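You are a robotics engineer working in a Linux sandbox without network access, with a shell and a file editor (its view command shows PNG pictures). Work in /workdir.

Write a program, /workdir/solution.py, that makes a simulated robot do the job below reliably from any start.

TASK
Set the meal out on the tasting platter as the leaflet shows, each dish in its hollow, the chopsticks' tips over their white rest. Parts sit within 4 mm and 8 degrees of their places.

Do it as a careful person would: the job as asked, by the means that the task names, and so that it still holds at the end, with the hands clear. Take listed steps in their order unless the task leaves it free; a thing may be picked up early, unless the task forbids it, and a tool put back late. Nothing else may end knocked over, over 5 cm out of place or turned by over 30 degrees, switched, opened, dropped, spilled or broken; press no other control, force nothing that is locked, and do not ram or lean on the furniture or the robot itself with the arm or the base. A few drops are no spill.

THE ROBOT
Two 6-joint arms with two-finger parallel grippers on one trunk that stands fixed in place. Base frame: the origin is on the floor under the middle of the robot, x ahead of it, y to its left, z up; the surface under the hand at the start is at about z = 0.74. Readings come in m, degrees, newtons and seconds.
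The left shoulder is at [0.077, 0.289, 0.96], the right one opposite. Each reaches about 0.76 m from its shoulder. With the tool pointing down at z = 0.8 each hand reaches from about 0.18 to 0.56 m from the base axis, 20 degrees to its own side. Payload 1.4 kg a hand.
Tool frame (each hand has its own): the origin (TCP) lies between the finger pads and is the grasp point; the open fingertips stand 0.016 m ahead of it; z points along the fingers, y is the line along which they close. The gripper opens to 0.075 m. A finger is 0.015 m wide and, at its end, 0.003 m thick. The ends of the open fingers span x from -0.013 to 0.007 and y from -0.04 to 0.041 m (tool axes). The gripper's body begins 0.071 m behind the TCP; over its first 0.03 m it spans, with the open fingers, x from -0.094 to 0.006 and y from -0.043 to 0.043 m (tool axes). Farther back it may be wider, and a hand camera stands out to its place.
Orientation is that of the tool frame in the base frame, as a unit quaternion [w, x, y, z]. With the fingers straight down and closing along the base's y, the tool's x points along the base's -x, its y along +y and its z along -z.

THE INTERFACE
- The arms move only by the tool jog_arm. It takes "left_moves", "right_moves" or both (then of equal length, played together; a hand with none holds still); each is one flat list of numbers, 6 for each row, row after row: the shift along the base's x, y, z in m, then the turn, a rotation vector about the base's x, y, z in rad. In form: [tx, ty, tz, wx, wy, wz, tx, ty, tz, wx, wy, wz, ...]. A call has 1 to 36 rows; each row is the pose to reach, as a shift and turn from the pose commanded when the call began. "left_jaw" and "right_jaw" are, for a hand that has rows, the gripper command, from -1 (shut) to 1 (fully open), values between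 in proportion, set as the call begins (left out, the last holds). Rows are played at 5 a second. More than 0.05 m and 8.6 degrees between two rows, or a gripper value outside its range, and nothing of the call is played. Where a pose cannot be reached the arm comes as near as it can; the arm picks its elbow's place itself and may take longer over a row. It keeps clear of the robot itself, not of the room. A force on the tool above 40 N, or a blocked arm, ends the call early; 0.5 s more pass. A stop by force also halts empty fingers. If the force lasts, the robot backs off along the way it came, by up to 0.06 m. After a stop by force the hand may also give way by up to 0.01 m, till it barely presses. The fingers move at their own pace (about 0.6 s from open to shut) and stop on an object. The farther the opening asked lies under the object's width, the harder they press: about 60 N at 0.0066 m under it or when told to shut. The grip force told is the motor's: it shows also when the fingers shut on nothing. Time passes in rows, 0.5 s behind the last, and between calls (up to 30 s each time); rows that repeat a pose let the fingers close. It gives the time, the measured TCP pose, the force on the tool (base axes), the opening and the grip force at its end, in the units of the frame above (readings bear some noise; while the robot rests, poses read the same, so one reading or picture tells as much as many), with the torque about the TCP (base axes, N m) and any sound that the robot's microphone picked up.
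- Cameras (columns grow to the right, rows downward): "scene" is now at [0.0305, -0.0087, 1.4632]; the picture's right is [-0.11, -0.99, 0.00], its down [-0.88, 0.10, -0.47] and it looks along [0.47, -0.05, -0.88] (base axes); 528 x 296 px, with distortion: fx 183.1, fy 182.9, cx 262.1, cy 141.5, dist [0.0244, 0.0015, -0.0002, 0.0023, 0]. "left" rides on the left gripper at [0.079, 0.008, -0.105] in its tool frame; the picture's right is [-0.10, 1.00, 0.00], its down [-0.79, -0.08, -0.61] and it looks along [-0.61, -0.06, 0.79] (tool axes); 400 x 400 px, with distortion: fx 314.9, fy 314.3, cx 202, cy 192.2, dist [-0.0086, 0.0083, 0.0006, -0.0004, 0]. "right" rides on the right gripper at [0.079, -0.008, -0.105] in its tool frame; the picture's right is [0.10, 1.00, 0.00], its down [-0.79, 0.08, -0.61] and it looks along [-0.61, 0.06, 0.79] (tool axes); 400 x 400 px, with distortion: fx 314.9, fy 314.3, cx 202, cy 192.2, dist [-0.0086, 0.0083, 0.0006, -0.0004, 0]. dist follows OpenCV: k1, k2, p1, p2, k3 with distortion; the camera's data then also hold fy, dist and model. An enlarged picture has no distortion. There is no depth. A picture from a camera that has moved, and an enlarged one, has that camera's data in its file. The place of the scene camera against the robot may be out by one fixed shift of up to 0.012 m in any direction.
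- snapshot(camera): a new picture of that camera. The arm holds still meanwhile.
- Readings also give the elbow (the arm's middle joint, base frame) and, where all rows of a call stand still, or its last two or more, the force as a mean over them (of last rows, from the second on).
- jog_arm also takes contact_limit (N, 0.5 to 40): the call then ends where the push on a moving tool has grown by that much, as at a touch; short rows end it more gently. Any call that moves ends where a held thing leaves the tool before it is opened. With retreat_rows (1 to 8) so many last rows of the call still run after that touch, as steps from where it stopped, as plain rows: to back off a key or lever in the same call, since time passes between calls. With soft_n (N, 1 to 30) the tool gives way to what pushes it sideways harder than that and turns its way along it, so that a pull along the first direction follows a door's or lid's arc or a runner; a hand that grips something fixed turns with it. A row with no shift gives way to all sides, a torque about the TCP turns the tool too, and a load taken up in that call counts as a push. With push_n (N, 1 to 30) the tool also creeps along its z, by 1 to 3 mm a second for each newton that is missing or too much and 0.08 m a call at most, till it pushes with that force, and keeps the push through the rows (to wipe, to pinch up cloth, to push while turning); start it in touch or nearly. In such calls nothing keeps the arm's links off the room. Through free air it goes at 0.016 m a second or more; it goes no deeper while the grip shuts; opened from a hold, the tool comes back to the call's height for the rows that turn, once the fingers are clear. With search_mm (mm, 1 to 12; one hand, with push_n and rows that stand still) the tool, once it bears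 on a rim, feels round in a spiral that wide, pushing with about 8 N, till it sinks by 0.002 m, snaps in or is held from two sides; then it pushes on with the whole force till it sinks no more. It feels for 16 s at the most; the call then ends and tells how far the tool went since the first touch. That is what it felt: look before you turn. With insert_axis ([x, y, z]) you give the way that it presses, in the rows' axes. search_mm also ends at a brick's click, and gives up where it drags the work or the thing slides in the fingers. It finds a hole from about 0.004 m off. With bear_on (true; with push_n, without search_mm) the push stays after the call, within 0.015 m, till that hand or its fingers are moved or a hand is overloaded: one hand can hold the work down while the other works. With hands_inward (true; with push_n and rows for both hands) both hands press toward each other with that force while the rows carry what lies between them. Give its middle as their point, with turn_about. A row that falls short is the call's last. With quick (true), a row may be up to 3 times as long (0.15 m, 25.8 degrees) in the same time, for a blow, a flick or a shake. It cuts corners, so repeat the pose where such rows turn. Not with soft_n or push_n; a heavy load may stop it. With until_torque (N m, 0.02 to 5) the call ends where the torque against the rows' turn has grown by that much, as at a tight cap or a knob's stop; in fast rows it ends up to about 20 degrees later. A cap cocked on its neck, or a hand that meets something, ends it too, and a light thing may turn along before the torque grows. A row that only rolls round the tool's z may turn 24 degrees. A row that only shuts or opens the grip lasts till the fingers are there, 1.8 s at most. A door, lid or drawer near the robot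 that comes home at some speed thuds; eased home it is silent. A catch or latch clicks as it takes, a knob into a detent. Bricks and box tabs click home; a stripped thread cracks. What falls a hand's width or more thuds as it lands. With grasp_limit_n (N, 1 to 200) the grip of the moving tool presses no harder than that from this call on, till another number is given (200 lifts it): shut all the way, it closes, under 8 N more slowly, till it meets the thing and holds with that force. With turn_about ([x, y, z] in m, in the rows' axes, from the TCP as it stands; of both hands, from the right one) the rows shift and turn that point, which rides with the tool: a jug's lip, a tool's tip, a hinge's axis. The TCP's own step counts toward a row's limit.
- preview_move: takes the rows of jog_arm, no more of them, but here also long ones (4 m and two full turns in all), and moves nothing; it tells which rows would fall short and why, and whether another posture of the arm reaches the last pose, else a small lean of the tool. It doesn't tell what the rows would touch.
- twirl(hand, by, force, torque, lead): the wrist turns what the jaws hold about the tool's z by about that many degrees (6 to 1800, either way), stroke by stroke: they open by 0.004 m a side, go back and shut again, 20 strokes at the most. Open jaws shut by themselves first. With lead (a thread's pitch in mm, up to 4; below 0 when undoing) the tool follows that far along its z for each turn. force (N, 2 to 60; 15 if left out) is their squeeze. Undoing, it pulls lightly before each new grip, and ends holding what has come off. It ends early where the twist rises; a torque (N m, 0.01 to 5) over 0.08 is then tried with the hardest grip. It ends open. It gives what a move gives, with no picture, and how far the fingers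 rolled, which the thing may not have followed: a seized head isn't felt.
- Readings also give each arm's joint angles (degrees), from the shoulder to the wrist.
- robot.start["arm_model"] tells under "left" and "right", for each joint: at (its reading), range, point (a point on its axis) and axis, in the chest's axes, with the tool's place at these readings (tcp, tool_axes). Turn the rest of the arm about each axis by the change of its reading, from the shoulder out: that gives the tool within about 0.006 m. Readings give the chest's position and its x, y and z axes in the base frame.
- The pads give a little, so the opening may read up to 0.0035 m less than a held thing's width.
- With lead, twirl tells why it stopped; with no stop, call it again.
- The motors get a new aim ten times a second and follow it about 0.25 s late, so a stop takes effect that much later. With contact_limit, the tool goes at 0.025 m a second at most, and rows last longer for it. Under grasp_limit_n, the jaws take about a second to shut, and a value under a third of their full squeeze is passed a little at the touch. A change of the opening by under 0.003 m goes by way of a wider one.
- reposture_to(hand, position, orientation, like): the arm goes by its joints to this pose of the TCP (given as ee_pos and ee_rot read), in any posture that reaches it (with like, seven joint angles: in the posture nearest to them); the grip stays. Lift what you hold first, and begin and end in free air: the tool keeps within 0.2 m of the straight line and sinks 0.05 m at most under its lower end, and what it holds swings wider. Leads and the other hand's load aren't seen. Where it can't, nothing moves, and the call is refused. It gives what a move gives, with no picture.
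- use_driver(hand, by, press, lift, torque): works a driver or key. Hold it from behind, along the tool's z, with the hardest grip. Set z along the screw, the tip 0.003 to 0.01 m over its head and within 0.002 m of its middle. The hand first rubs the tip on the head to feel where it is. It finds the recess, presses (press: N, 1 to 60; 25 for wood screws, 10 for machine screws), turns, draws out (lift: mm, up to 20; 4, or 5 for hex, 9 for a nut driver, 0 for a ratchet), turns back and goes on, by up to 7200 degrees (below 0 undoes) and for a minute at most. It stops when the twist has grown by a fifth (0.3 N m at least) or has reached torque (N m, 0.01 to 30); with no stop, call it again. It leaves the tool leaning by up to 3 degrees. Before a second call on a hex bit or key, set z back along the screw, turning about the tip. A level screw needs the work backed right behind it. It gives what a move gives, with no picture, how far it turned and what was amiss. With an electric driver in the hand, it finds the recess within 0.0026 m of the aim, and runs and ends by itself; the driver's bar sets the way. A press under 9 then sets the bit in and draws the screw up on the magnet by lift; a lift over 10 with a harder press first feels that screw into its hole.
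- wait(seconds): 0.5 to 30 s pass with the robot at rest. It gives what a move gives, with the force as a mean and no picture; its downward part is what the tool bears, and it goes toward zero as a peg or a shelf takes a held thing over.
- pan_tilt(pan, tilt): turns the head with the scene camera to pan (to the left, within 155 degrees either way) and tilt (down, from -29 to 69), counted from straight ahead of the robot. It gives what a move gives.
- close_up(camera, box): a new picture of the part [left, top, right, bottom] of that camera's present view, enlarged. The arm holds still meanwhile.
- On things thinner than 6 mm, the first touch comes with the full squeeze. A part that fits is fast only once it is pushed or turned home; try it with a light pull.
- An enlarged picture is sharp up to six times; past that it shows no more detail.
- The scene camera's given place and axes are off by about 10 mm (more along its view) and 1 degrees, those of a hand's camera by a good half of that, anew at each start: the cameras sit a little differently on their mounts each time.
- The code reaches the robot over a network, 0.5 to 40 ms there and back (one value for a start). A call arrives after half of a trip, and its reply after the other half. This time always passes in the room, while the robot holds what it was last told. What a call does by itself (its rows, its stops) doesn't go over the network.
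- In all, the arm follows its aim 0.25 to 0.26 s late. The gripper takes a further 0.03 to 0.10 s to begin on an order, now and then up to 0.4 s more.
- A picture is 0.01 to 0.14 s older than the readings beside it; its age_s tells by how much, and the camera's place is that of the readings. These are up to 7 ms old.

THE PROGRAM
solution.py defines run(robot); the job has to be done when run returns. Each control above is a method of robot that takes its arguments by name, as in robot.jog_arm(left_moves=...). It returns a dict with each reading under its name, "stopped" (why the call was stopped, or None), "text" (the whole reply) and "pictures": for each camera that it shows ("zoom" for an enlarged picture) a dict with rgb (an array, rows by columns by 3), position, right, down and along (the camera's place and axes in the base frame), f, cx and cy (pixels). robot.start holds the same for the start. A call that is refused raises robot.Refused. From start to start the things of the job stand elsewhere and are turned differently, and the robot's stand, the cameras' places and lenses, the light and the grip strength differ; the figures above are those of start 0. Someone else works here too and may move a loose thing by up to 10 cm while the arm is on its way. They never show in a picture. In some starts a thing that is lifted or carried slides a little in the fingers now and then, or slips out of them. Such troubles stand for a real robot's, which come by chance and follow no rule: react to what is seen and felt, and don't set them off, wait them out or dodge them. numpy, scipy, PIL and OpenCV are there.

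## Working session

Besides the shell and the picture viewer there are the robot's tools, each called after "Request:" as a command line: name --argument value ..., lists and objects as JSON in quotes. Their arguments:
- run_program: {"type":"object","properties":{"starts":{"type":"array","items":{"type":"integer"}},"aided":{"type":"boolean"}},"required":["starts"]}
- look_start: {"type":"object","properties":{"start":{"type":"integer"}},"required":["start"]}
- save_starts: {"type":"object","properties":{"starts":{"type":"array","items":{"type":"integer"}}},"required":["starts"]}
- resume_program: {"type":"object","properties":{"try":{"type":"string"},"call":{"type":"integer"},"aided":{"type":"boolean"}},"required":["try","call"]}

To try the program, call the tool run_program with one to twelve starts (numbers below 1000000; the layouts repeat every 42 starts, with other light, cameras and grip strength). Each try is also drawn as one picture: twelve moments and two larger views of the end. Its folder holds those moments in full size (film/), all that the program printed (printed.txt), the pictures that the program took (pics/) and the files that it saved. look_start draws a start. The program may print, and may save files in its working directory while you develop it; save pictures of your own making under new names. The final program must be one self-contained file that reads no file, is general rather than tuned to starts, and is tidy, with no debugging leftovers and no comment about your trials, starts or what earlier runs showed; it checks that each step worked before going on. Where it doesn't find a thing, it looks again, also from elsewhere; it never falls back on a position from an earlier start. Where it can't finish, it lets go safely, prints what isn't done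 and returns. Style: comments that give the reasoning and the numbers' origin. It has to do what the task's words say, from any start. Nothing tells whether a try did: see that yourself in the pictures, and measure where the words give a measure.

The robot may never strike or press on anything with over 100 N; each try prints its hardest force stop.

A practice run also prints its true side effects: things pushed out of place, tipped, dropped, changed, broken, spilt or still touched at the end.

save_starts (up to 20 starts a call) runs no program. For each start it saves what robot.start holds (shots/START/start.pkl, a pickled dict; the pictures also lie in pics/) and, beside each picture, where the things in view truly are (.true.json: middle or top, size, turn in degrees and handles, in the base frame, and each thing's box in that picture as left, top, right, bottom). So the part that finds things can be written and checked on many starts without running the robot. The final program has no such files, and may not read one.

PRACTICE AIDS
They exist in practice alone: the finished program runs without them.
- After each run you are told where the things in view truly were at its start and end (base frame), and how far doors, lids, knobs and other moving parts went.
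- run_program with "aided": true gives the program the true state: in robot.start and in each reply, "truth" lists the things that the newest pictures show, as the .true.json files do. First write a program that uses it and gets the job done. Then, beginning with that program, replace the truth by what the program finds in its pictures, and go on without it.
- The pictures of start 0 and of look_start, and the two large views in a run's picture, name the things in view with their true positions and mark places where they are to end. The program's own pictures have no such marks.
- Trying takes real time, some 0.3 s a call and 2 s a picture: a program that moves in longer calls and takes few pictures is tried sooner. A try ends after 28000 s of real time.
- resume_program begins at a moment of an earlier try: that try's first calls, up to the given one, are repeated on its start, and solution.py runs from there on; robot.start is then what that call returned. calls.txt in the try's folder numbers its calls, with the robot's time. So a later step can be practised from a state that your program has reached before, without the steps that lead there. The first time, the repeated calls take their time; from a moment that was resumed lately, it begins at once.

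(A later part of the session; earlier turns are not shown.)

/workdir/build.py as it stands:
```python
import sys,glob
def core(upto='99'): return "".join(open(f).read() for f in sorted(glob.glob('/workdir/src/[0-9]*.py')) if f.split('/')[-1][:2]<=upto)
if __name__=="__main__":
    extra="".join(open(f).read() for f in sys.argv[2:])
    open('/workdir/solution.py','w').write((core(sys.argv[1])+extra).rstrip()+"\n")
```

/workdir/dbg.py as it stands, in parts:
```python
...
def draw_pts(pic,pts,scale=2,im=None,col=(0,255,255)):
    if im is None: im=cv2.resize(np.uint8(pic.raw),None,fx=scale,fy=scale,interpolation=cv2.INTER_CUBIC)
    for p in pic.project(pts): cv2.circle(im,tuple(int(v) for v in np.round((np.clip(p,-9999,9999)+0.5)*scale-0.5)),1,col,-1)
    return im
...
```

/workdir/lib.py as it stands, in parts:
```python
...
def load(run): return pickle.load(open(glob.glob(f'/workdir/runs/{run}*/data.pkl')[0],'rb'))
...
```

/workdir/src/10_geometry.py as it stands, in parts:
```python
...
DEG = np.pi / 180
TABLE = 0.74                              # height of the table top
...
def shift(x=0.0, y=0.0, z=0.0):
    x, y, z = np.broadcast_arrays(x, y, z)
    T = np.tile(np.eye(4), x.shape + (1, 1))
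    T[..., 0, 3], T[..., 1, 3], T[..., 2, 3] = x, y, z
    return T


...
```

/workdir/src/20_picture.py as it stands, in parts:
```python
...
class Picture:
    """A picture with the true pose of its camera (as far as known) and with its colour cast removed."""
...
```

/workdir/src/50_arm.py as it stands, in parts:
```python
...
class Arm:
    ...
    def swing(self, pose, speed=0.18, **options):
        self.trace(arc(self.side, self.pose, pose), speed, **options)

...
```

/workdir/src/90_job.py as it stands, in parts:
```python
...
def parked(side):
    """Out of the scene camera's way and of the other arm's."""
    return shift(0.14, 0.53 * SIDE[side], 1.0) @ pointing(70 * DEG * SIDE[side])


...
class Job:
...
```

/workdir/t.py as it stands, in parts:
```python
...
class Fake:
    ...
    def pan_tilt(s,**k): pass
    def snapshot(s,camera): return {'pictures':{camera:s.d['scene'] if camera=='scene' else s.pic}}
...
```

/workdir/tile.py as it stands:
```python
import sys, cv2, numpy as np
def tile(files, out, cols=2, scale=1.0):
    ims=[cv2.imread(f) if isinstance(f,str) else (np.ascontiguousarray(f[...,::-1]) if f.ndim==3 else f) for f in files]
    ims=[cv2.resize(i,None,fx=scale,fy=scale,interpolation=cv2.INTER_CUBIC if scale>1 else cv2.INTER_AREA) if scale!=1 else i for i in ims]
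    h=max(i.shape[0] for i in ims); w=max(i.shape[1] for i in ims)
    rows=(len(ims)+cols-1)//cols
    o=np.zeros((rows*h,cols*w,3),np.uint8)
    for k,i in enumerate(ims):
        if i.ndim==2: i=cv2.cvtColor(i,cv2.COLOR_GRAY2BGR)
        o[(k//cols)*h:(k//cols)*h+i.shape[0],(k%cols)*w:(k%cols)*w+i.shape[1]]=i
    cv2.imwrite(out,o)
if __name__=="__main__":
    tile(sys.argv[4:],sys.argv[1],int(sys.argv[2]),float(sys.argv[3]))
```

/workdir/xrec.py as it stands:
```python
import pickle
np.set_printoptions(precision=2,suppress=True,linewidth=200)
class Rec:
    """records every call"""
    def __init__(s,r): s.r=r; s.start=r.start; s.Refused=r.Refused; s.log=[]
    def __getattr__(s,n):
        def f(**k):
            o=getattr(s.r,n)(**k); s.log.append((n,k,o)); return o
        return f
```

Request:
run_program --starts '[2,4,9,13]' --aided true

```text
start 2: the program ran to its end; ended at 614 s after 469 calls; force stops 0; side effects: none; picture: runs/011_start2/film.png
truly, at the start (base frame, m): tasting platter middle [0.555, -0.003, 0.76], turned -90.0 degrees; nori sushi piece middle [0.578, 0.252, 0.752], turned 102.0 degrees; cucumber sushi piece middle [0.351, 0.428, 0.752], turned -158.0 degrees; sesame sushi piece middle [0.482, 0.239, 0.756], turned -83.0 degrees; sesame sushi piece middle [0.417, 0.243, 0.756], turned -93.0 degrees; nori sushi piece middle [0.703, 0.325, 0.752], turned -53.0 degrees; cucumber sushi piece middle [0.375, 0.344, 0.756], turned 96.0 degrees; lasagne square middle [0.478, -0.357, 0.762], turned -89.0 degrees; peanut sauce pot middle [0.568, -0.467, 0.756], turned 26.0 degrees; mint summer roll middle [0.507, -0.248, 0.762], turned 159.0 degrees; small cookie sandwich middle [0.387, -0.373, 0.757], turned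 25.0 degrees; chopstick rest middle [0.346, -0.179, 0.751], turned 115.0 degrees; red chopstick middle [0.316, 0.055, 0.761], turned -85.0 degrees; red chopstick middle [0.339, 0.057, 0.761], turned -85.0 degrees; sushi tray middle [0.417, 0.288, 0.745], turned -95.0 degrees; takeaway tray middle [0.535, -0.312, 0.745], turned -92.0 degrees
truly, at the end (base frame, m): tasting platter middle [0.555, -0.003, 0.76], turned -90.0 degrees; nori sushi piece middle [0.534, -0.085, 0.771], turned 59.0 degrees; cucumber sushi piece middle [0.534, 0.078, 0.771], turned -105.0 degrees; sesame sushi piece middle [0.532, 0.024, 0.771], turned -136.0 degrees; sesame sushi piece middle [0.534, -0.03, 0.771], turned -135.0 degrees; nori sushi piece middle [0.703, 0.325, 0.752], turned -53.0 degrees; cucumber sushi piece middle [0.535, -0.138, 0.771], turned 60.0 degrees; lasagne square middle [0.622, 0.121, 0.777], turned 1.0 degrees; peanut sauce pot middle [0.621, 0.045, 0.774], turned 76.0 degrees; mint summer roll middle [0.623, -0.038, 0.777], turned -89.0 degrees; small cookie sandwich middle [0.623, -0.135, 0.776], turned 60.0 degrees; chopstick rest middle [0.392, -0.143, 0.751], turned 115.0 degrees; red chopstick middle [0.458, -0.002, 0.774], turned -90.0 degrees; red chopstick middle [0.481, -0.004, 0.775], turned -89.0 degrees

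start 4: the program ran to its end; ended at 3 s after 1 calls; force stops 0; side effects: none; picture: runs/011_start4/film.png
truly, at the start (base frame, m): tasting platter middle [0.518, -0.097, 0.76], turned -90.0 degrees; nori sushi piece middle [0.709, 0.258, 0.752], turned -175.0 degrees; cucumber sushi piece middle [0.436, 0.152, 0.756], turned -53.0 degrees; sesame sushi piece middle [0.615, 0.357, 0.752], turned -137.0 degrees; sesame sushi piece middle [0.529, 0.234, 0.756], turned -130.0 degrees; nori sushi piece middle [0.719, 0.099, 0.752], turned 47.0 degrees; cucumber sushi piece middle [0.309, 0.16, 0.752], turned -111.0 degrees; lasagne square middle [0.365, -0.369, 0.758], turned 128.0 degrees; peanut sauce pot middle [0.408, -0.554, 0.756], turned 177.0 degrees; mint summer roll middle [0.521, -0.357, 0.762], turned 81.0 degrees; small cookie sandwich middle [0.61, -0.592, 0.757], turned -149.0 degrees; chopstick rest middle [0.334, -0.513, 0.751], turned 4.0 degrees; red chopstick middle [0.304, -0.155, 0.761], turned -76.0 degrees; red chopstick middle [0.328, -0.149, 0.761], turned -76.0 degrees; chopstick holder middle [0.32, -0.166, 0.751], turned -76.0 degrees; sushi tray middle [0.5, 0.21, 0.745], turned -90.0 degrees
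truly, at the end (base frame, m): tasting platter middle [0.518, -0.097, 0.76], turned -90.0 degrees; nori sushi piece middle [0.709, 0.258, 0.752], turned -175.0 degrees; cucumber sushi piece middle [0.436, 0.152, 0.756], turned -53.0 degrees; sesame sushi piece middle [0.615, 0.357, 0.752], turned -137.0 degrees; sesame sushi piece middle [0.529, 0.234, 0.756], turned -130.0 degrees; nori sushi piece middle [0.719, 0.099, 0.752], turned 47.0 degrees; cucumber sushi piece middle [0.309, 0.16, 0.752], turned -111.0 degrees; lasagne square middle [0.365, -0.369, 0.758], turned 128.0 degrees; peanut sauce pot middle [0.408, -0.554, 0.756], turned 177.0 degrees; mint summer roll middle [0.521, -0.357, 0.762], turned 81.0 degrees; small cookie sandwich middle [0.61, -0.592, 0.757], turned -149.0 degrees; chopstick rest middle [0.334, -0.513, 0.751], turned 4.0 degrees; red chopstick middle [0.304, -0.155, 0.761], turned -76.0 degrees; red chopstick middle [0.328, -0.149, 0.761], turned -76.0 degrees; chopstick holder middle [0.32, -0.166, 0.751], turned -76.0 degrees; takeaway tray middle [0.521, -0.407, 0.745], turned -87.0 degrees
(self.q - way[0]) + s * play, speed, **options)
    ~~~~~~~~^^^^^^^^^^^^^^^^^^^^^^^^^^^^^^^^^^^^^^^^^^^^^^^^^^^^^^^^^^^^^^^^
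  File "solution.py", line 614, in run
    self.follow(np.stack([np.interp(marks, length, joint) for joint in way.T], 1), **options)
    ~~~~~~~~~~~^^^^^^^^^^^^^^^^^^^^^^^^^^^^^^^^^^^^^^^^^^^^^^^^^^^^^^^^^^^^^^^^^^^^^^^^^^^^^^
  File "solution.py", line 597, in follow
    raise Trouble(f"the {self.side} arm was stopped: {stopped}")
<run_path>.Trouble: the left arm was stopped: stopped in row 14 (left hand): the arm was blocked; the commanded pose is now the measured one

start 9: the program ran to its end; ended at 596 s after 438 calls; force stops 0; side effects: none; picture: runs/011_start9/film.png
truly, at the start (base frame, m): tasting platter middle [0.519, -0.077, 0.76], turned 90.0 degrees; nori sushi piece middle [0.411, 0.185, 0.756], turned 156.0 degrees; cucumber sushi piece middle [0.65, 0.195, 0.752], turned -86.0 degrees; sesame sushi piece middle [0.342, 0.201, 0.752], turned 151.0 degrees; sesame sushi piece middle [0.542, 0.398, 0.752], turned 35.0 degrees; nori sushi piece middle [0.444, 0.291, 0.756], turned 120.0 degrees; cucumber sushi piece middle [0.66, 0.258, 0.752], turned 160.0 degrees; lasagne square middle [0.565, -0.351, 0.762], turned 81.0 degrees; peanut sauce pot middle [0.325, -0.368, 0.756], turned 91.0 degrees; mint summer roll middle [0.68, -0.328, 0.758], turned 120.0 degrees; chopstick rest middle [0.305, -0.205, 0.751], turned -35.0 degrees; red chopstick middle [0.296, -0.045, 0.761], turned -84.0 degrees; red chopstick middle [0.319, -0.042, 0.761], turned -84.0 degrees; chopstick holder middle [0.309, -0.058, 0.751], turned -84.0 degrees; sushi tray middle [0.476, 0.243, 0.745], turned -89.0 degrees; takeaway tray middle [0.5, -0.375, 0.745], turned -90.0 degrees
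truly, at the end (base frame, m): tasting platter middle [0.519, -0.077, 0.76], turned 90.0 degrees; nori sushi piece middle [0.541, -0.212, 0.771], turned 118.0 degrees; cucumber sushi piece middle [0.54, 0.057, 0.771], turned -120.0 degrees; sesame sushi piece middle [0.542, -0.05, 0.771], turned 121.0 degrees; sesame sushi piece middle [0.541, -0.105, 0.771], turned -14.0 degrees; nori sushi piece middle [0.54, 0.004, 0.771], turned 91.0 degrees; cucumber sushi piece middle [0.542, -0.157, 0.771], turned 121.0 degrees; lasagne square middle [0.453, -0.202, 0.777], turned 91.0 degrees; peanut sauce pot middle [0.452, -0.125, 0.774], turned 136.0 degrees; mint summer roll middle [0.677, -0.328, 0.758], turned 120.0 degrees; small cookie sandwich middle [0.651, -0.463, 0.757], turned -107.0 degrees; chopstick rest middle [0.605, -0.116, 0.77], turned -90.0 degrees; red chopstick middle [0.593, -0.077, 0.78], turned 91.0 degrees; red chopstick middle [0.618, -0.076, 0.78], turned 90.0 degrees

start 13: the program ran to its end; ended at 561 s after 401 calls; force stops 0; side effects: none; picture: runs/011_start13/film.png
truly, at the start (base frame, m): tasting platter middle [0.549, 0.021, 0.76], turned -88.0 degrees; nori sushi piece middle [0.605, 0.445, 0.752], turned -161.0 degrees; cucumber sushi piece middle [0.307, 0.409, 0.752], turned -63.0 degrees; sesame sushi piece middle [0.328, 0.228, 0.752], turned 88.0 degrees; sesame sushi piece middle [0.463, 0.442, 0.752], turned 79.0 degrees; nori sushi piece middle [0.415, 0.31, 0.756], turned -169.0 degrees; cucumber sushi piece middle [0.653, 0.303, 0.752], turned -15.0 degrees; lasagne square middle [0.435, -0.387, 0.762], turned -72.0 degrees; peanut sauce pot middle [0.708, -0.228, 0.756], turned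 90.0 degrees; mint summer roll middle [0.511, -0.461, 0.76], turned -79.0 degrees; small cookie sandwich middle [0.462, -0.285, 0.761], turned 149.0 degrees; chopstick rest middle [0.388, -0.136, 0.751], turned -10.0 degrees; red chopstick middle [0.306, 0.086, 0.761], turned -95.0 degrees; red chopstick middle [0.329, 0.084, 0.761], turned -95.0 degrees; chopstick holder middle [0.316, 0.07, 0.751], turned -95.0 degrees; sushi tray middle [0.5, 0.31, 0.745], turned -90.0 degrees
truly, at the end (base frame, m): tasting platter middle [0.549, 0.021, 0.76], turned -88.0 degrees; nori sushi piece middle [0.532, -0.062, 0.771], turned 137.0 degrees; cucumber sushi piece middle [0.523, 0.101, 0.771], turned -117.0 degrees; sesame sushi piece middle [0.528, -0.008, 0.771], turned 62.0 degrees; sesame sushi piece middle [0.525, 0.048, 0.771], turned -76.0 degrees; nori sushi piece middle [0.521, 0.156, 0.771], turned -133.0 degrees; cucumber sushi piece middle [0.532, -0.114, 0.771], turned -73.0 degrees; lasagne square middle [0.611, 0.147, 0.777], turned 3.0 degrees; peanut sauce pot middle [0.613, 0.072, 0.774], turned 123.0 degrees; mint summer roll middle [0.616, -0.011, 0.777], turned 95.0 degrees; small cookie sandwich middle [0.621, -0.109, 0.776], turned 168.0 degrees; chopstick rest middle [0.461, 0.057, 0.77], turned 92.0 degrees; red chopstick middle [0.451, 0.017, 0.78], turned -87.0 degrees; red chopstick middle [0.475, 0.017, 0.78], turned -88.0 degrees
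```

```bash
cd /workdir && for d in runs/011_*; do echo $d; grep -v -E "^(at grasp|over|down|grip)" $d/log.txt | cut -c1-110 | tr '\n' '|' | sed 's/  */ /g; s/--- /\n/g'; echo; done
```

```text
runs/011_start13
calibrated left 2 2|calibrated right 0 0|
sauce pot 3.486 right| platter False 0.217 28| truth-guess [-1.62 7.44 2.03] yaw 0.198 tilt 0| platter False 0.196 27|put [ 0.04 0.53 -1.5 ] 0.0|
lasagne 3.852 right|relay inf 1.33 [ 0.47 -0.11 0.76]| truth-guess [-1.45 4.86 -0.01] yaw 1.518 tilt 1|put [ 248.71 -149.5 5. ] 26.602|
lasagne 1.33 left|put [1.31 1.52 0. ] 0.465|
cookie 1.528 right| truth-guess [1.12 2.2 0.57] yaw -0.01 tilt 0| truth-guess [ 5.12 -1.01 2.18] yaw 0.228 tilt 1| platter False 0.198 23|put [0.21 0.56 0. ] 0.0|
summer roll 7.283 right| truth-guess [0. 0. 0.] yaw 0.0 tilt 4| truth-guess [0. 0. 0.] yaw 0.0 tilt 4| truth-guess [ 0.26 -5.25 -0.82] yaw 3.018 tilt 0| truth-guess [-0.44 -0.27 0.79] yaw 2.794 tilt 5| truth-guess [-0.18 -0.43 -0.21] yaw 2.709 tilt 6|put [-1.38 -0.35 0. ] 2.683|
nori sushi 0.099 left|put [-1.47 -0.87 -0.5 ] 0.0|
nori sushi 1.353 left|put [ 1.6 1.39 -0.5 ] 0.0|
cucumber sushi 0.205 left|put [-0.23 -1.08 -0.5 ] 0.0|
cucumber sushi 2.407 left|put [-0.24 -0.68 -0.5 ] 0.0|
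sesame sushi 0.509 left| platter False 0.469 30| truth-guess [-2.14 1.91 -0.17] yaw -0.342 tilt 2|put [-1. -1.2 -0.5] 0.0|
sesame sushi 0.74 left| platter False 0.515 35| platter False 0.397 25|put [ 1.28 -0.45 -0.5 ] 0.0|
white rest 1.095 left|put [0.38 0.01 0. ] 0.299|
chopstick 0.616 right|put [0.11 0.41 0. ] 0.322|
chopstick 0.648 left|put [ 1.03 -0.6 0. ] 0.333|
runs/011_start2
calibrated left 0 0|calibrated right 0 0|
sauce pot 3.249 right|put [-0.21 0.06 -1.5 ] 0.0|
lasagne 3.896 right|relay inf 1.337 [ 0.47 -0.02 0.76]| truth-guess [ 3.23 3.21 -1.71] yaw -0.15 tilt 0|put [ 140.21 -149.05 5. ] 29.868|
lasagne 1.337 left| platter False 0.134 33| platter False 0.097 21| platter False 0.025 4| platter False 0.455 20| truth-guess [ 2.83 5.07 -1.31] yaw 0.615 tilt 2| platter False 0.457 21| platter False 0.49 25|put [0.56 1.27 0. ] 0.868|
cookie 1.317 right| truth-guess [0.62 2.5 0.27] yaw -0.184 tilt 1|put [-0.74 2.1 0. ] 0.0|
summer roll 5.371 right| truth-guess [-0.38 3.28 -0.65] yaw 0.968 tilt 3|put [-1.09 1.99 0. ] 0.999|
nori sushi 0.278 left| platter False 0.722 39|TROUBLE the fingers do not get down beside the nori sushi|
nori sushi 2.093 left| truth-guess [1.09 3.35 1.17] yaw -0.01 tilt 0| platter False 0.092 7| truth-guess [-2.28 1.39 -1.12] yaw -1.008 tilt 0| platter False 0.079 6| platter False 0.027 2|put [ 1.31 0.69 -0.5 ] 0.0|
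cucumber sushi 0.447 left| truth-guess [ 1.69 -1.82 0.77] yaw 0.046 tilt 1| truth-guess [-1.93 11.54 -6.95] yaw -0.681 tilt 3|put [-0.29 0.69 -0.5 ] 0.0|
cucumber sushi 2.773 left| platter False 0.512 21|put [ 0.48 1.74 -0.5 ] 0.0|
sesame sushi 0.714 left|put [-0.16 -1.26 -0.5 ] 0.0|
sesame sushi 1.356 left| platter False 0.573 43| platter False 0.519 28| platter False 0.604 29| platter False 0.707 29|put [ 0.04 0.65 -0.5 ] 0.0|
white rest 1.046 right| truth-guess [46. 36. 0.] yaw 0.0 tilt 0|TROUBLE moved|
chopstick 0.609 left| truth-guess [-0.51 0.16 -5. ] yaw -0.078 tilt 5|put [-0.16 -0.51 -5. ] 0.08|
chopstick 0.639 left| truth-guess [0. 0. 0.] yaw 0.0 tilt 5| truth-guess [0. 0. 0.] yaw 0.0 tilt 5| truth-guess [0.5 0.87 0.28] yaw -0.009 tilt 4| truth-guess [-0.13 0.36 -0.34] yaw -0.082 tilt 4| truth-guess [-0.51 0.19 -5. ] yaw -0.097 tilt 5|put [-0.19 -0.51 -5. ] 0.097|
chopstick 0.639 left| truth-guess [0. 0. 0.] yaw 0.0 tilt 5| truth-guess [0. 0. 0.] yaw 0.0 tilt 5| truth-guess [-0.08 -0.06 0.32] yaw 0.203 tilt 5| truth-guess [ 0.32 -0.88 1.48] yaw -0.175 tilt 5| truth-guess [ 0.49 1.2 -6. ] yaw -0.102 tilt 5|put [-1.2 0.5 -6. ] 0.102|
chopstick 0.638 right| truth-guess [ 0.49 0.15 -5. ] yaw -0.097 tilt 5|put [-0.15 0.49 -5. ] 0.101|
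chopstick 0.671 right| truth-guess [0. 0. 0.] yaw 0.0 tilt 5| truth-guess [0. 0. 0.] yaw 0.0 tilt 5| truth-guess [-0.33 0.72 -0.62] yaw 0.5 tilt 5| truth-guess [ 0.33 0.06 -0.17] yaw -0.215 tilt 5| truth-guess [ 0.53 -0.18 0.21] yaw 0.01 tilt 5| truth-guess [-1.51 -1.84 -5. ] yaw -0.106 tilt 5|put [ 1.84 -1.51 -5. ] 0.104|
chopstick 0.672 right| truth-guess [0. 0. 0.] yaw 0.0 tilt 5| truth-guess [0. 0. 0.] yaw 0.0 tilt 5| truth-guess [0.78 0.02 0.07] yaw 0.902 tilt 5| truth-guess [-0.61 0.27 -0.12] yaw 0.939 tilt 5| truth-guess [-0.51 -0.84 -5. ] yaw 0.897 tilt 5|put [ 0.84 -0.51 -5. ] 0.898| truth-guess [0. 0. 0.] yaw 0.0 tilt 5| truth-guess [0. 0. 0.] yaw 0.0 tilt 5|
runs/011_start4
Traceback (most recent call last):| File "solution.py", line 1331, in run| try: job.run(); job.sight.survey(); pic=job.eyes.zoom(apply(job.cal.platter(),box_corners(.2,.14,0,.05)));| ~~~~~~~^^| File "solution.py", line 1231, in run| arm.swing(parked(side))| ~~~~~~~~~^^^^^^^^^^^^^^| File "solution.py", line 635, in swing| self.trace(arc(self.side, self.pose, pose), speed, **options)| ~~~~~~~~~~^^^^^^^^^^^^^^^^^^^^^^^^^^^^^^^^^^^^^^^^^^^^^^^^^^^| File "solution.py", line 625, in trace| self.run(way + (1 - s) * (self.q - way[0]) + s * play, speed, **options)| ~~~~~~~~^^^^^^^^^^^^^^^^^^^^^^^^^^^^^^^^^^^^^^^^^^^^^^^^^^^^^^^^^^^^^^^^| File "solution.py", line 614, in run| self.follow(np.stack([np.interp(marks, length, joint) for joint in way.T], 1), **options)| ~~~~~~~~~~~^^^^^^^^^^^^^^^^^^^^^^^^^^^^^^^^^^^^^^^^^^^^^^^^^^^^^^^^^^^^^^^^^^^^^^^^^^^^^^| File "solution.py", line 597, in follow| raise Trouble(f"the {self.side} arm was stopped: {stopped}")|<run_path>.Trouble: the left arm was stopped: stopped in row 14 (left hand): the arm was blocked; the commande||
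runs/011_start9
calibrated left 0 0|calibrated right 9 8|
sauce pot 0.0 right| truth-guess [2.55 1.79 1.12] yaw 0.538 tilt 0|put [ 0.16 1.32 -1.5 ] 0.0|
lasagne 0.177 right|put [-0.11 0.9 0. ] 0.587|
cookie 2.685 right|TROUBLE the right arm was stopped: stopped in row 10 (right hand): the held thing left the tool; the commanded| truth-guess [ 8. 88. 0.] yaw -1.0 tilt 0|
summer roll 4.019 right|TROUBLE the right hand has no free way| truth-guess [-3. 0. 0.] yaw 0.0 tilt 0|
nori sushi 1.237 left| platter False 0.167 31| truth-guess [1.66 2.18 1.05] yaw 0.344 tilt 0| platter False 0.194 37| platter False 0.178 34| platter False 0.196 37| platter False 0.146 36|put [ 0.16 0.12 -0.5 ] 0.0|
nori sushi 1.733 right|relay inf 1.468 [ 0.6 -0.22 0.76]|put [-11.17 -63.14 4.5 ] 0.0|
nori sushi 0.711 right|put [-0.66 0.75 -0.5 ] 0.0|
cucumber sushi 1.395 left| platter False 0.155 24| truth-guess [ 2.82 0.13 -1.34] yaw -0.466 tilt 2| platter False 0.15 32|put [-0.66 -0.34 -0.5 ] 0.0|
cucumber sushi 3.358 left| platter False 0.514 55| truth-guess [ 2.92 4.01 -1.35] yaw 0.303 tilt 1| platter False 0.439 43|put [ 0.53 -0.68 -0.5 ] 0.0|
sesame sushi 1.358 right|put [-0.07 -1.51 -0.5 ] 0.0|
sesame sushi 2.635 left| truth-guess [-0.57 -2.74 1.18] yaw 1.214 tilt 0| platter False 0.29 27| truth-guess [4.36 3.4 0.32] yaw 0.513 tilt 1| platter False 0.495 45|put [-1.26 -0.08 -0.5 ] 0.0|
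white rest 1.692 right|put [ 0.14 -0.19 0. ] 0.446|
chopstick 1.766 right| truth-guess [ 0.28 2.31 -0.27] yaw 0.494 tilt 9| truth-guess [0.08 0.04 0.04] yaw 0.484 tilt 9|put [-0.57 -0.5 0. ] 0.555|
chopstick 3.122 right| truth-guess [ 2.07 0.96 -1.16] yaw -0.281 tilt 20| truth-guess [-0.2 -0.05 0.84] yaw -0.415 tilt 20| truth-guess [-0.44 0.69 -0.84] yaw -0.425 tilt 20| truth-guess [-0.48 -0.11 0.82] yaw -0.422 tilt 20|put [ 0.24 -1.5 0. ] 0.443|
```

```bash
cd /workdir && head -40 runs/011_start2/calls.txt | cut -c1-110; ls runs/011_start2/pics | head -60 | tr '\n' ' '; echo; cat runs/011_start4/calls.txt | cut -c1-300; python3 - <<'E'
import pickle
for s in range(20):
    d=pickle.load(open(f'/workdir/shots/{s}/start.pkl','rb'))
    print(s,d['left_ee_pos'],d['left_joint angles'],d['right_ee_pos'],d['right_joint angles'])
E
```

```text
1 3.6 s jog_arm
2 7.1 s jog_arm
3 8.3 s pan_tilt
4 8.3 s snapshot
5 8.4 s snapshot
6 8.9 s close_up
7 10.0 s close_up
8 10.1 s close_up
9 10.1 s close_up
10 10.2 s close_up
11 10.2 s close_up
12 10.3 s close_up
13 10.3 s close_up
14 10.4 s close_up
15 10.4 s close_up
16 10.5 s close_up
17 10.5 s close_up
18 10.6 s close_up
19 10.6 s close_up
20 10.7 s close_up
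21 10.7 s close_up
22 10.8 s close_up
23 10.8 s close_up
24 10.9 s close_up
25 11.8 s jog_arm
26 15.3 s jog_arm
27 15.4 s snapshot
28 16.2 s jog_arm
29 17.3 s jog_arm
30 18.3 s jog_arm
31 18.3 s snapshot
32 20.1 s jog_arm
33 21.3 s jog_arm
34 23.2 s jog_arm
35 25.0 s jog_arm
36 25.0 s snapshot
37 26.3 s jog_arm
38 31.7 s jog_arm
39 31.7 s snapshot
40 33.5 s jog_arm
000_left.json 000_left.png 000_right.json 000_right.png 000_scene.json 000_scene.png 005_scene.json 005_scene.png 006_scene.json 006_scene.png 007_zoom.json 007_zoom.png 008_zoom.json 008_zoom.png 009_zoom.json 009_zoom.png 010_zoom.json 010_zoom.png 011_zoom.json 011_zoom.png 012_zoom.json 012_zoom.png 013_zoom.json 013_zoom.png 014_zoom.json 014_zoom.png 015_zoom.json 015_zoom.png 016_zoom.json 016_zoom.png 017_zoom.json 017_zoom.png 018_zoom.json 018_zoom.png 019_zoom.json 019_zoom.png 020_zoom.json 020_zoom.png 021_zoom.json 021_zoom.png 022_zoom.json 022_zoom.png 023_zoom.json 023_zoom.png 024_zoom.json 024_zoom.png 025_zoom.json 025_zoom.png 029_right.json 029_right.png 033_right.json 033_right.png 039_right.json 039_right.png 044_right.json 044_right.png 047_right.json 047_right.png 051_right.json 051_right.png 
1 3.3 s jog_arm
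0 [0.3119, 0.1166, 0.9914] [31.6, 16.6, 0.0, 82.9, 80.2, 89.6, 31.3] [0.2564, -0.4708, 0.9609] [-35.1, 5.0, 0.0, 103.7, 71.1, 90.5, -35.0]
1 [0.3113, 0.2435, 0.9634] [10.5, 5.4, 0.0, 102.5, 71.2, 89.5, 10.5] [0.267, -0.0617, 0.9628] [43.7, 16.0, 0.0, 90.1, 73.5, 90.2, 43.4]
2 [0.2404, 0.4878, 1.0154] [-39.6, 4.5, 0.0, 91.8, 83.2, 90.6, -39.5] [0.2837, -0.4353, 1.0014] [-26.5, 5.7, 0.0, 93.7, 80.1, 90.7, -26.2]
3 [0.3104, 0.2442, 1.0026] [10.6, 5.8, 0.0, 93.3, 80.5, 89.8, 10.6] [0.2901, -0.4186, 0.9607] [-23.1, 6.0, 0.0, 102.8, 71.3, 90.6, -22.9]
4 [0.2745, 0.4468, 0.9952] [-29.3, 5.0, 0.0, 95.9, 78.6, 90.5, -29.2] [0.2813, -0.1779, 1.0193] [24.5, 4.6, 0.0, 90.8, 84.3, 89.5, 24.2]
5 [0.296, 0.1532, 0.9867] [27.4, 9.4, 0.0, 92.9, 77.5, 89.6, 27.4] [0.3216, -0.0843, 0.9632] [35.0, 22.5, 0.0, 81.3, 76.0, 89.6, 34.7]
6 [0.2972, 0.1537, 1.0302] [27.5, 10.4, 0.0, 81.7, 87.4, 90.1, 27.5] [0.28, -0.4436, 0.9616] [-28.5, 6.1, 0.0, 102.4, 71.2, 90.1, -28.2]
7 [0.3057, 0.1345, 0.9988] [29.6, 13.2, 0.0, 85.5, 80.9, 89.8, 29.5] [0.2954, -0.1527, 1.0233] [27.5, 10.1, 0.0, 83.7, 85.9, 89.5, 27.3]
8 [0.2722, 0.194, 1.0239] [22.6, 1.6, 0.0, 92.9, 85.3, 90.1, 22.3] [0.2673, -0.0732, 1.0231] [42.3, 14.3, 0.0, 78.4, 85.9, 90.4, 42.1]
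9 [0.2664, 0.4559, 0.9952] [-31.6, 4.7, 0.0, 96.3, 78.7, 90.7, -31.5] [0.3032, -0.1378, 1.0191] [29.3, 13.2, 0.0, 80.9, 85.7, 89.6, 29.2]
10 [0.3506, 0.1833, 0.9631] [19.4, 17.9, 0.0, 87.5, 74.3, 90.4, 19.4] [0.318, -0.1012, 0.9633] [33.4, 19.4, 0.0, 85.6, 74.6, 89.9, 33.1]
11 [0.3076, 0.2473, 0.962] [10.3, 5.4, 0.0, 103.0, 71.5, 90.1, 10.2] [0.2709, -0.0414, 0.9629] [45.5, 19.8, 0.0, 85.1, 74.8, 90.3, 45.3]
12 [0.3073, 0.2468, 1.0309] [10.1, 6.0, 0.0, 86.7, 87.1, 89.6, 10.1] [0.2721, -0.0088, 0.9642] [48.5, 25.5, 0.0, 76.8, 77.3, 89.6, 48.4]
13 [0.2881, 0.1684, 0.9877] [25.6, 6.2, 0.0, 96.3, 77.1, 89.6, 25.6] [0.3204, -0.0891, 0.9635] [34.6, 21.7, 0.0, 82.4, 75.7, 89.7, 34.4]
14 [0.3459, 0.1912, 0.9631] [18.3, 16.2, 0.0, 89.8, 73.6, 90.2, 18.2] [0.3185, -0.1048, 0.9641] [33.0, 18.8, 0.0, 86.2, 74.3, 90.2, 32.9]
15 [0.2552, 0.4688, 1.019] [-34.8, 4.6, 0.0, 91.0, 84.0, 90.7, -34.8] [0.3017, -0.1401, 0.964] [29.0, 11.8, 0.0, 95.1, 72.8, 89.6, 28.8]
16 [0.3646, 0.2969, 0.9626] [0.4, 16.8, 0.0, 89.2, 73.9, 89.6, -0.2] [0.2645, -0.0653, 0.9642] [43.1, 14.7, 0.0, 91.6, 73.0, 89.5, 42.9]
17 [0.3133, 0.1142, 0.9636] [32.0, 17.0, 0.0, 88.7, 74.0, 89.9, 31.7] [0.306, -0.1294, 0.9629] [30.4, 14.3, 0.0, 92.3, 73.5, 89.8, 30.2]
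18 [0.3358, 0.2892, 0.9619] [1.9, 10.5, 0.0, 97.2, 72.3, 89.9, 1.8] [0.2685, -0.0419, 0.9636] [45.5, 19.4, 0.0, 85.5, 74.8, 89.5, 45.2]
19 [0.2633, 0.2939, 1.0149] [1.7, -4.7, 0.0, 101.1, 83.8, 90.4, 1.7] [0.2718, 0.0008, 0.9638] [49.5, 27.5, 0.0, 74.1, 78.2, 89.6, 49.1]
```

View /workdir/runs/011_start4/film.png

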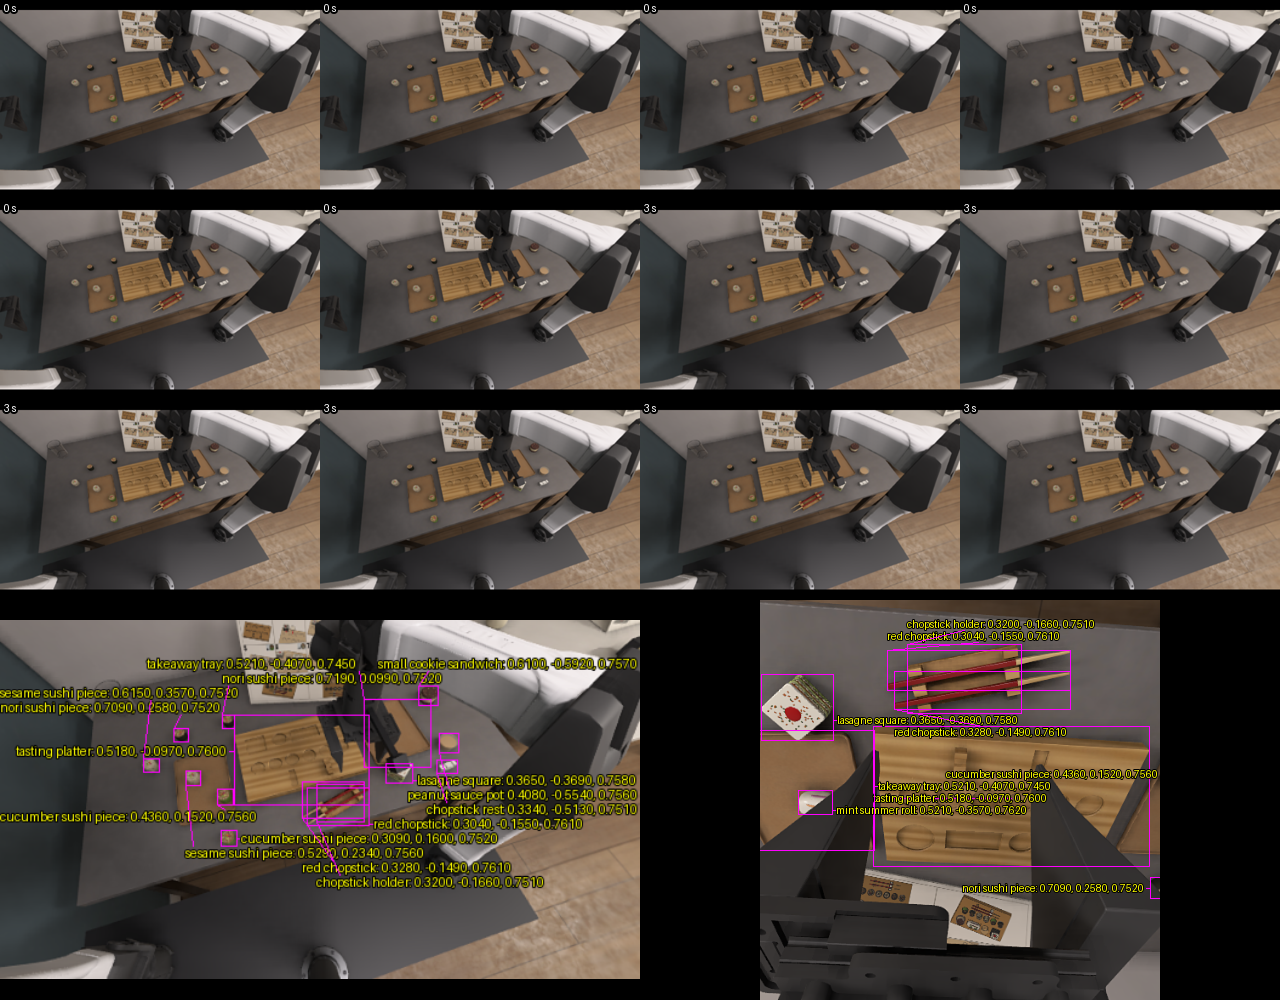

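```bash
cd /workdir && cat > v1.py <<'E'
from lib import *
ims=[]
for s in (0,1,2,4,9,15):
    d=pickle.load(open(f'shots/{s}/start.pkl','rb'))['pictures']['scene']
    T=shift(*d['position']); T[:3,:3]=np.c_[d['right'],d['down'],d['along']]
    p=Picture(d,T,np.ones(3))
    im=np.uint8(np.clip(cv2.resize(p.raw,None,fx=1.5,fy=1.5)*1.7,0,255))
    for y,c in((0.6,(255,0,0)),(0.8,(0,255,0)),(1.0,(0,255,255)),(-0.8,(0,255,0))):
        im=draw_pts(p,np.array([(x,y,0) for x in np.arange(-0.3,1.2,0.03)]),1.5,im,c)
    im=draw_pts(p,np.array([(x,0.6,TABLE) for x in np.arange(0.1,1,0.03)]),1.5,im,(255,255,0))
    ims.append(im)
tile(ims,'my/a.png',2,1)
E
python3 v1.py; ls runs/011_start2/pics/*.png | sed 's/.*\///' | sed -n 25,45p | tr '\n' ' '
```

```text
029_right.png 033_right.png 039_right.png 044_right.png 047_right.png 051_right.png 054_right.png 063_right.png 067_right.png 070_right.png 076_right.png 082_right.png 092_right.png 098_left.png 102_left.png 108_left.png 113_left.png 117_left.png 125_left.png 130_right.png 134_right.png 
```

View /workdir/my/a.png

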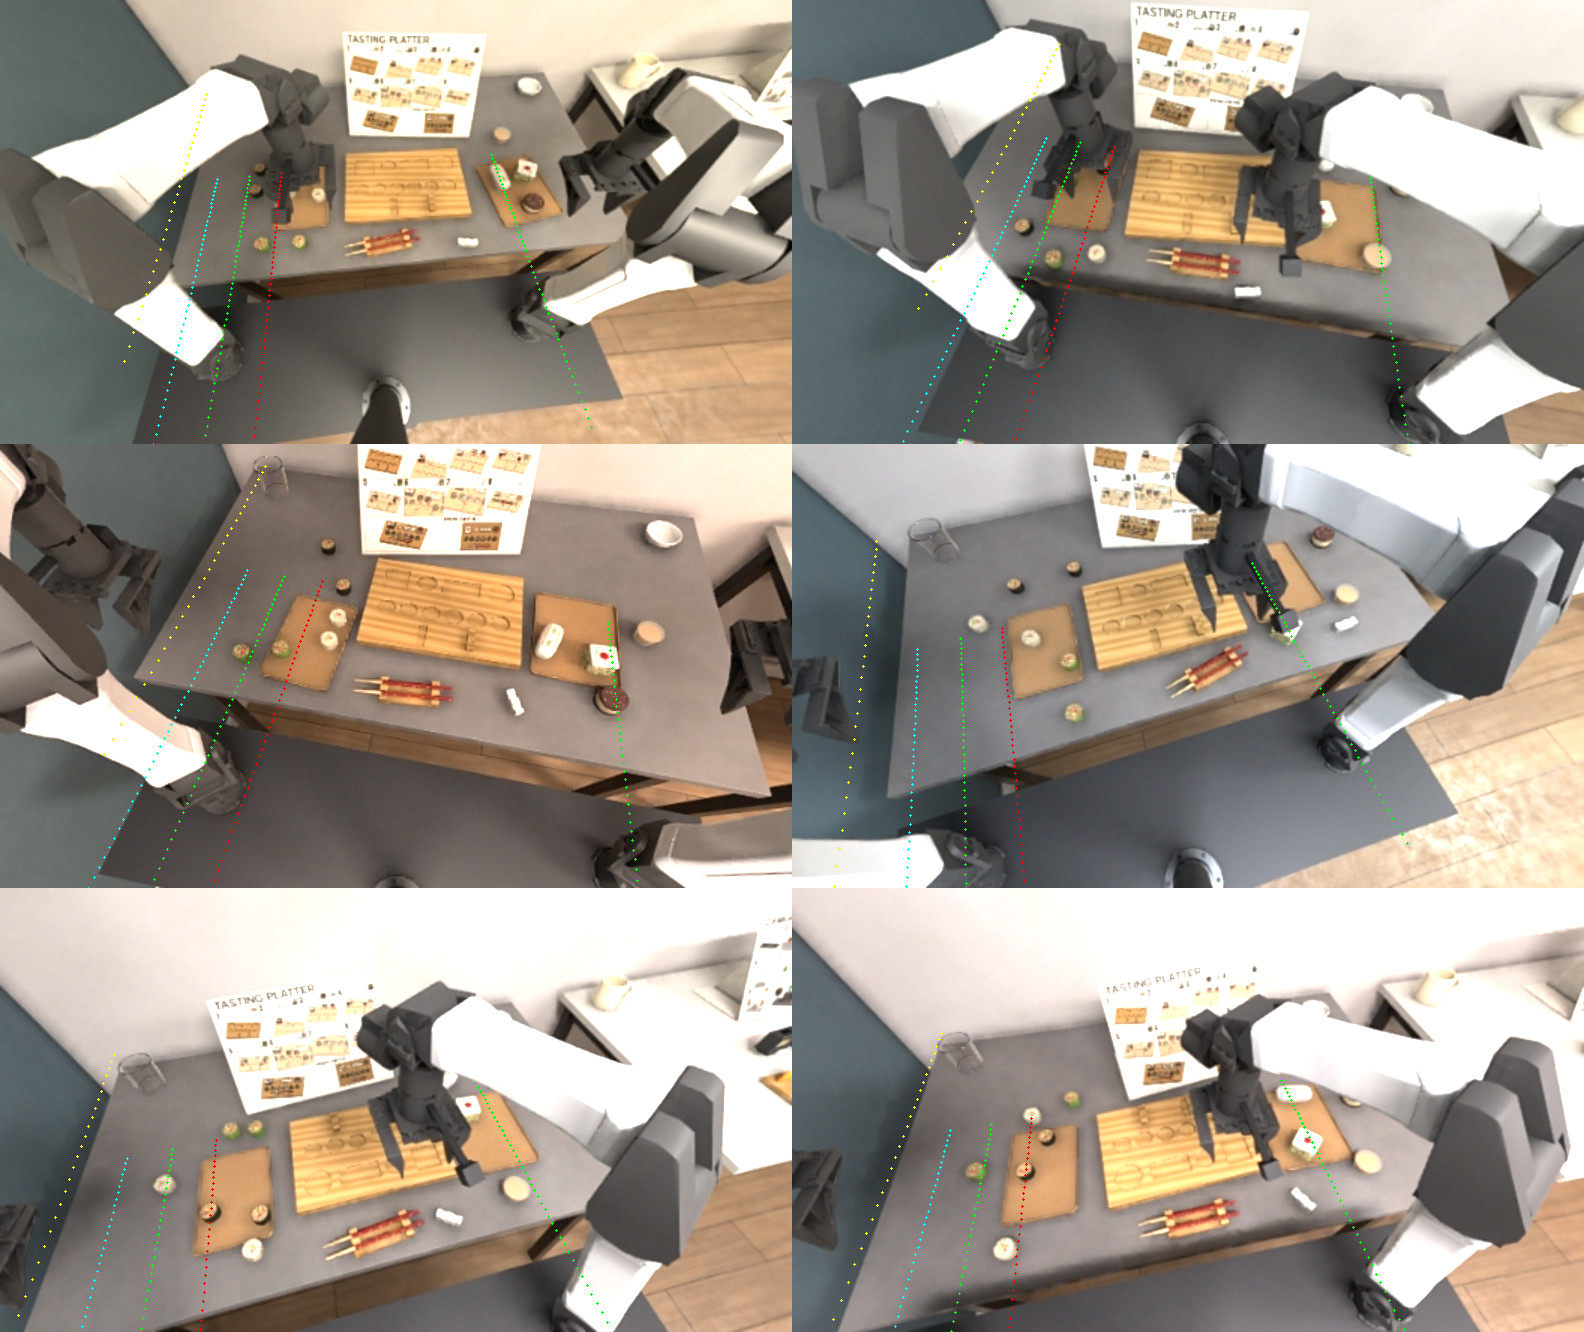

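```bash
cd /workdir && cat > x4.py <<'E'
class Sight:
    def __init__(s,*a): pass
def run(robot):
    robot=Rec(robot); job=Job(robot); arm=job.arms['left']
    print(arm.q/DEG)
    try: arm.swing(parked('left'))
    except Trouble as t: print(t)
    n,k,o=robot.log[-1]; print(np.array(k['left_moves']).reshape(-1,6)[[0,5,10,12,13,-2,-1]]*[1e3,1e3,1e3,57.3,57.3,57.3],len(k['left_moves'])//6); print(o['text'][:700])
    robot.pan_tilt(pan=70,tilt=45); robot.snapshot(camera='scene'); robot.snapshot(camera='left')
E
python3 build.py 90 xrec.py x4.py
```

```text
(no output)
```

Request:
run_program --starts '[4]' --aided true

```text
start 4: the program ran to its end; ended at 5 s after 4 calls; force stops 0; side effects: none; picture: runs/012_start4/film.png
truly, at the start (base frame, m): tasting platter middle [0.518, -0.097, 0.76], turned -90.0 degrees; nori sushi piece middle [0.709, 0.258, 0.752], turned -175.0 degrees; cucumber sushi piece middle [0.436, 0.152, 0.756], turned -53.0 degrees; sesame sushi piece middle [0.615, 0.357, 0.752], turned -137.0 degrees; sesame sushi piece middle [0.529, 0.234, 0.756], turned -130.0 degrees; nori sushi piece middle [0.719, 0.099, 0.752], turned 47.0 degrees; cucumber sushi piece middle [0.309, 0.16, 0.752], turned -111.0 degrees; lasagne square middle [0.365, -0.369, 0.758], turned 128.0 degrees; peanut sauce pot middle [0.408, -0.554, 0.756], turned 177.0 degrees; mint summer roll middle [0.521, -0.357, 0.762], turned 81.0 degrees; small cookie sandwich middle [0.61, -0.592, 0.757], turned -149.0 degrees; chopstick rest middle [0.334, -0.513, 0.751], turned 4.0 degrees; red chopstick middle [0.304, -0.155, 0.761], turned -76.0 degrees; red chopstick middle [0.328, -0.149, 0.761], turned -76.0 degrees; chopstick holder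 middle [0.32, -0.166, 0.751], turned -76.0 degrees; sushi tray middle [0.5, 0.21, 0.745], turned -90.0 degrees
truly, at the end (base frame, m): tasting platter middle [0.518, -0.097, 0.76], turned -90.0 degrees; nori sushi piece middle [0.709, 0.258, 0.752], turned -175.0 degrees; cucumber sushi piece middle [0.436, 0.152, 0.756], turned -53.0 degrees; sesame sushi piece middle [0.615, 0.357, 0.752], turned -137.0 degrees; sesame sushi piece middle [0.529, 0.234, 0.756], turned -130.0 degrees; nori sushi piece middle [0.719, 0.099, 0.752], turned 47.0 degrees; cucumber sushi piece middle [0.309, 0.16, 0.752], turned -111.0 degrees; lasagne square middle [0.365, -0.369, 0.758], turned 128.0 degrees; mint summer roll middle [0.521, -0.357, 0.762], turned 81.0 degrees; red chopstick middle [0.304, -0.155, 0.761], turned -76.0 degrees; red chopstick middle [0.328, -0.149, 0.761], turned -76.0 degrees; chopstick holder middle [0.32, -0.166, 0.751], turned -76.0 degrees; takeaway tray middle [0.521, -0.407, 0.745], turned -87.0 degrees
[29.35  5.03 95.81 78.63 -0.49 29.12]
the left arm was stopped: stopped in row 13 (left hand): the arm was blocked; the commanded pose is now the measured one
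[[  -4.84    5.5     6.05    0.76   -0.68    2.85]
 [ -53.94   47.14   10.46    0.99   -0.48   29.96]
 [-114.26   71.74   11.51    0.55    0.45   58.2 ]
 [-136.01   77.6    13.23    0.57    0.43   68.36]
 [-140.87   78.62   13.61    0.57    0.42   70.62]
 [-140.87   78.62   13.61    0.57    0.42   70.62]
 [-140.87   78.62   13.61    0.57    0.42   70.62]] 15
t: 3.1
left_ee_pos: [0.164, 0.5201, 1.0068]
left_ee_rot: [-0.003, -0.48, 0.877, 0.013]
left_force: [0.7, -0.2, 0.7]
left_torque: [0.01, -0.01, 0.06]
left_opening: 0.0749
left_grip_force: 0.0
left_joint angles: [-62.7, 3.0, 0.0, 95.3, 81.1, 91.4, -5.4]
left_elbow: [0.0769, 0.3322, 1.2243]
right_ee_pos: [0.2814, -0.1779, 1.0193]
right_ee_rot: [0.001, -0.002, 1.0, 0.005]
right_force: [0.4, -0.4, 0.8]
right_torque: [0.01, -0.01, 0.0]
right_opening: 0.0751
right_grip_force: 0.1
right_joint angles: [24.4, 4.6, 0.0, 90.8, 84.3, 89.5, 24.2]
right_elbow: [0.1011, -0.2814, 1.2239]
left joints allow a turn about the tool's z of: [120.0, -130.0]
the left forearm leant on something, up to 13 N
chest posi
```

```bash
cd /workdir && ls runs/012_start4/pics/*.png && python3 tile.py my/a.png 2 1.5 $(ls runs/012_start4/pics/00[1-9]*.png)
```

```text
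runs/012_start4/pics/000_left.png
runs/012_start4/pics/000_right.png
runs/012_start4/pics/000_scene.png
runs/012_start4/pics/004_scene.png
runs/012_start4/pics/005_left.png
```

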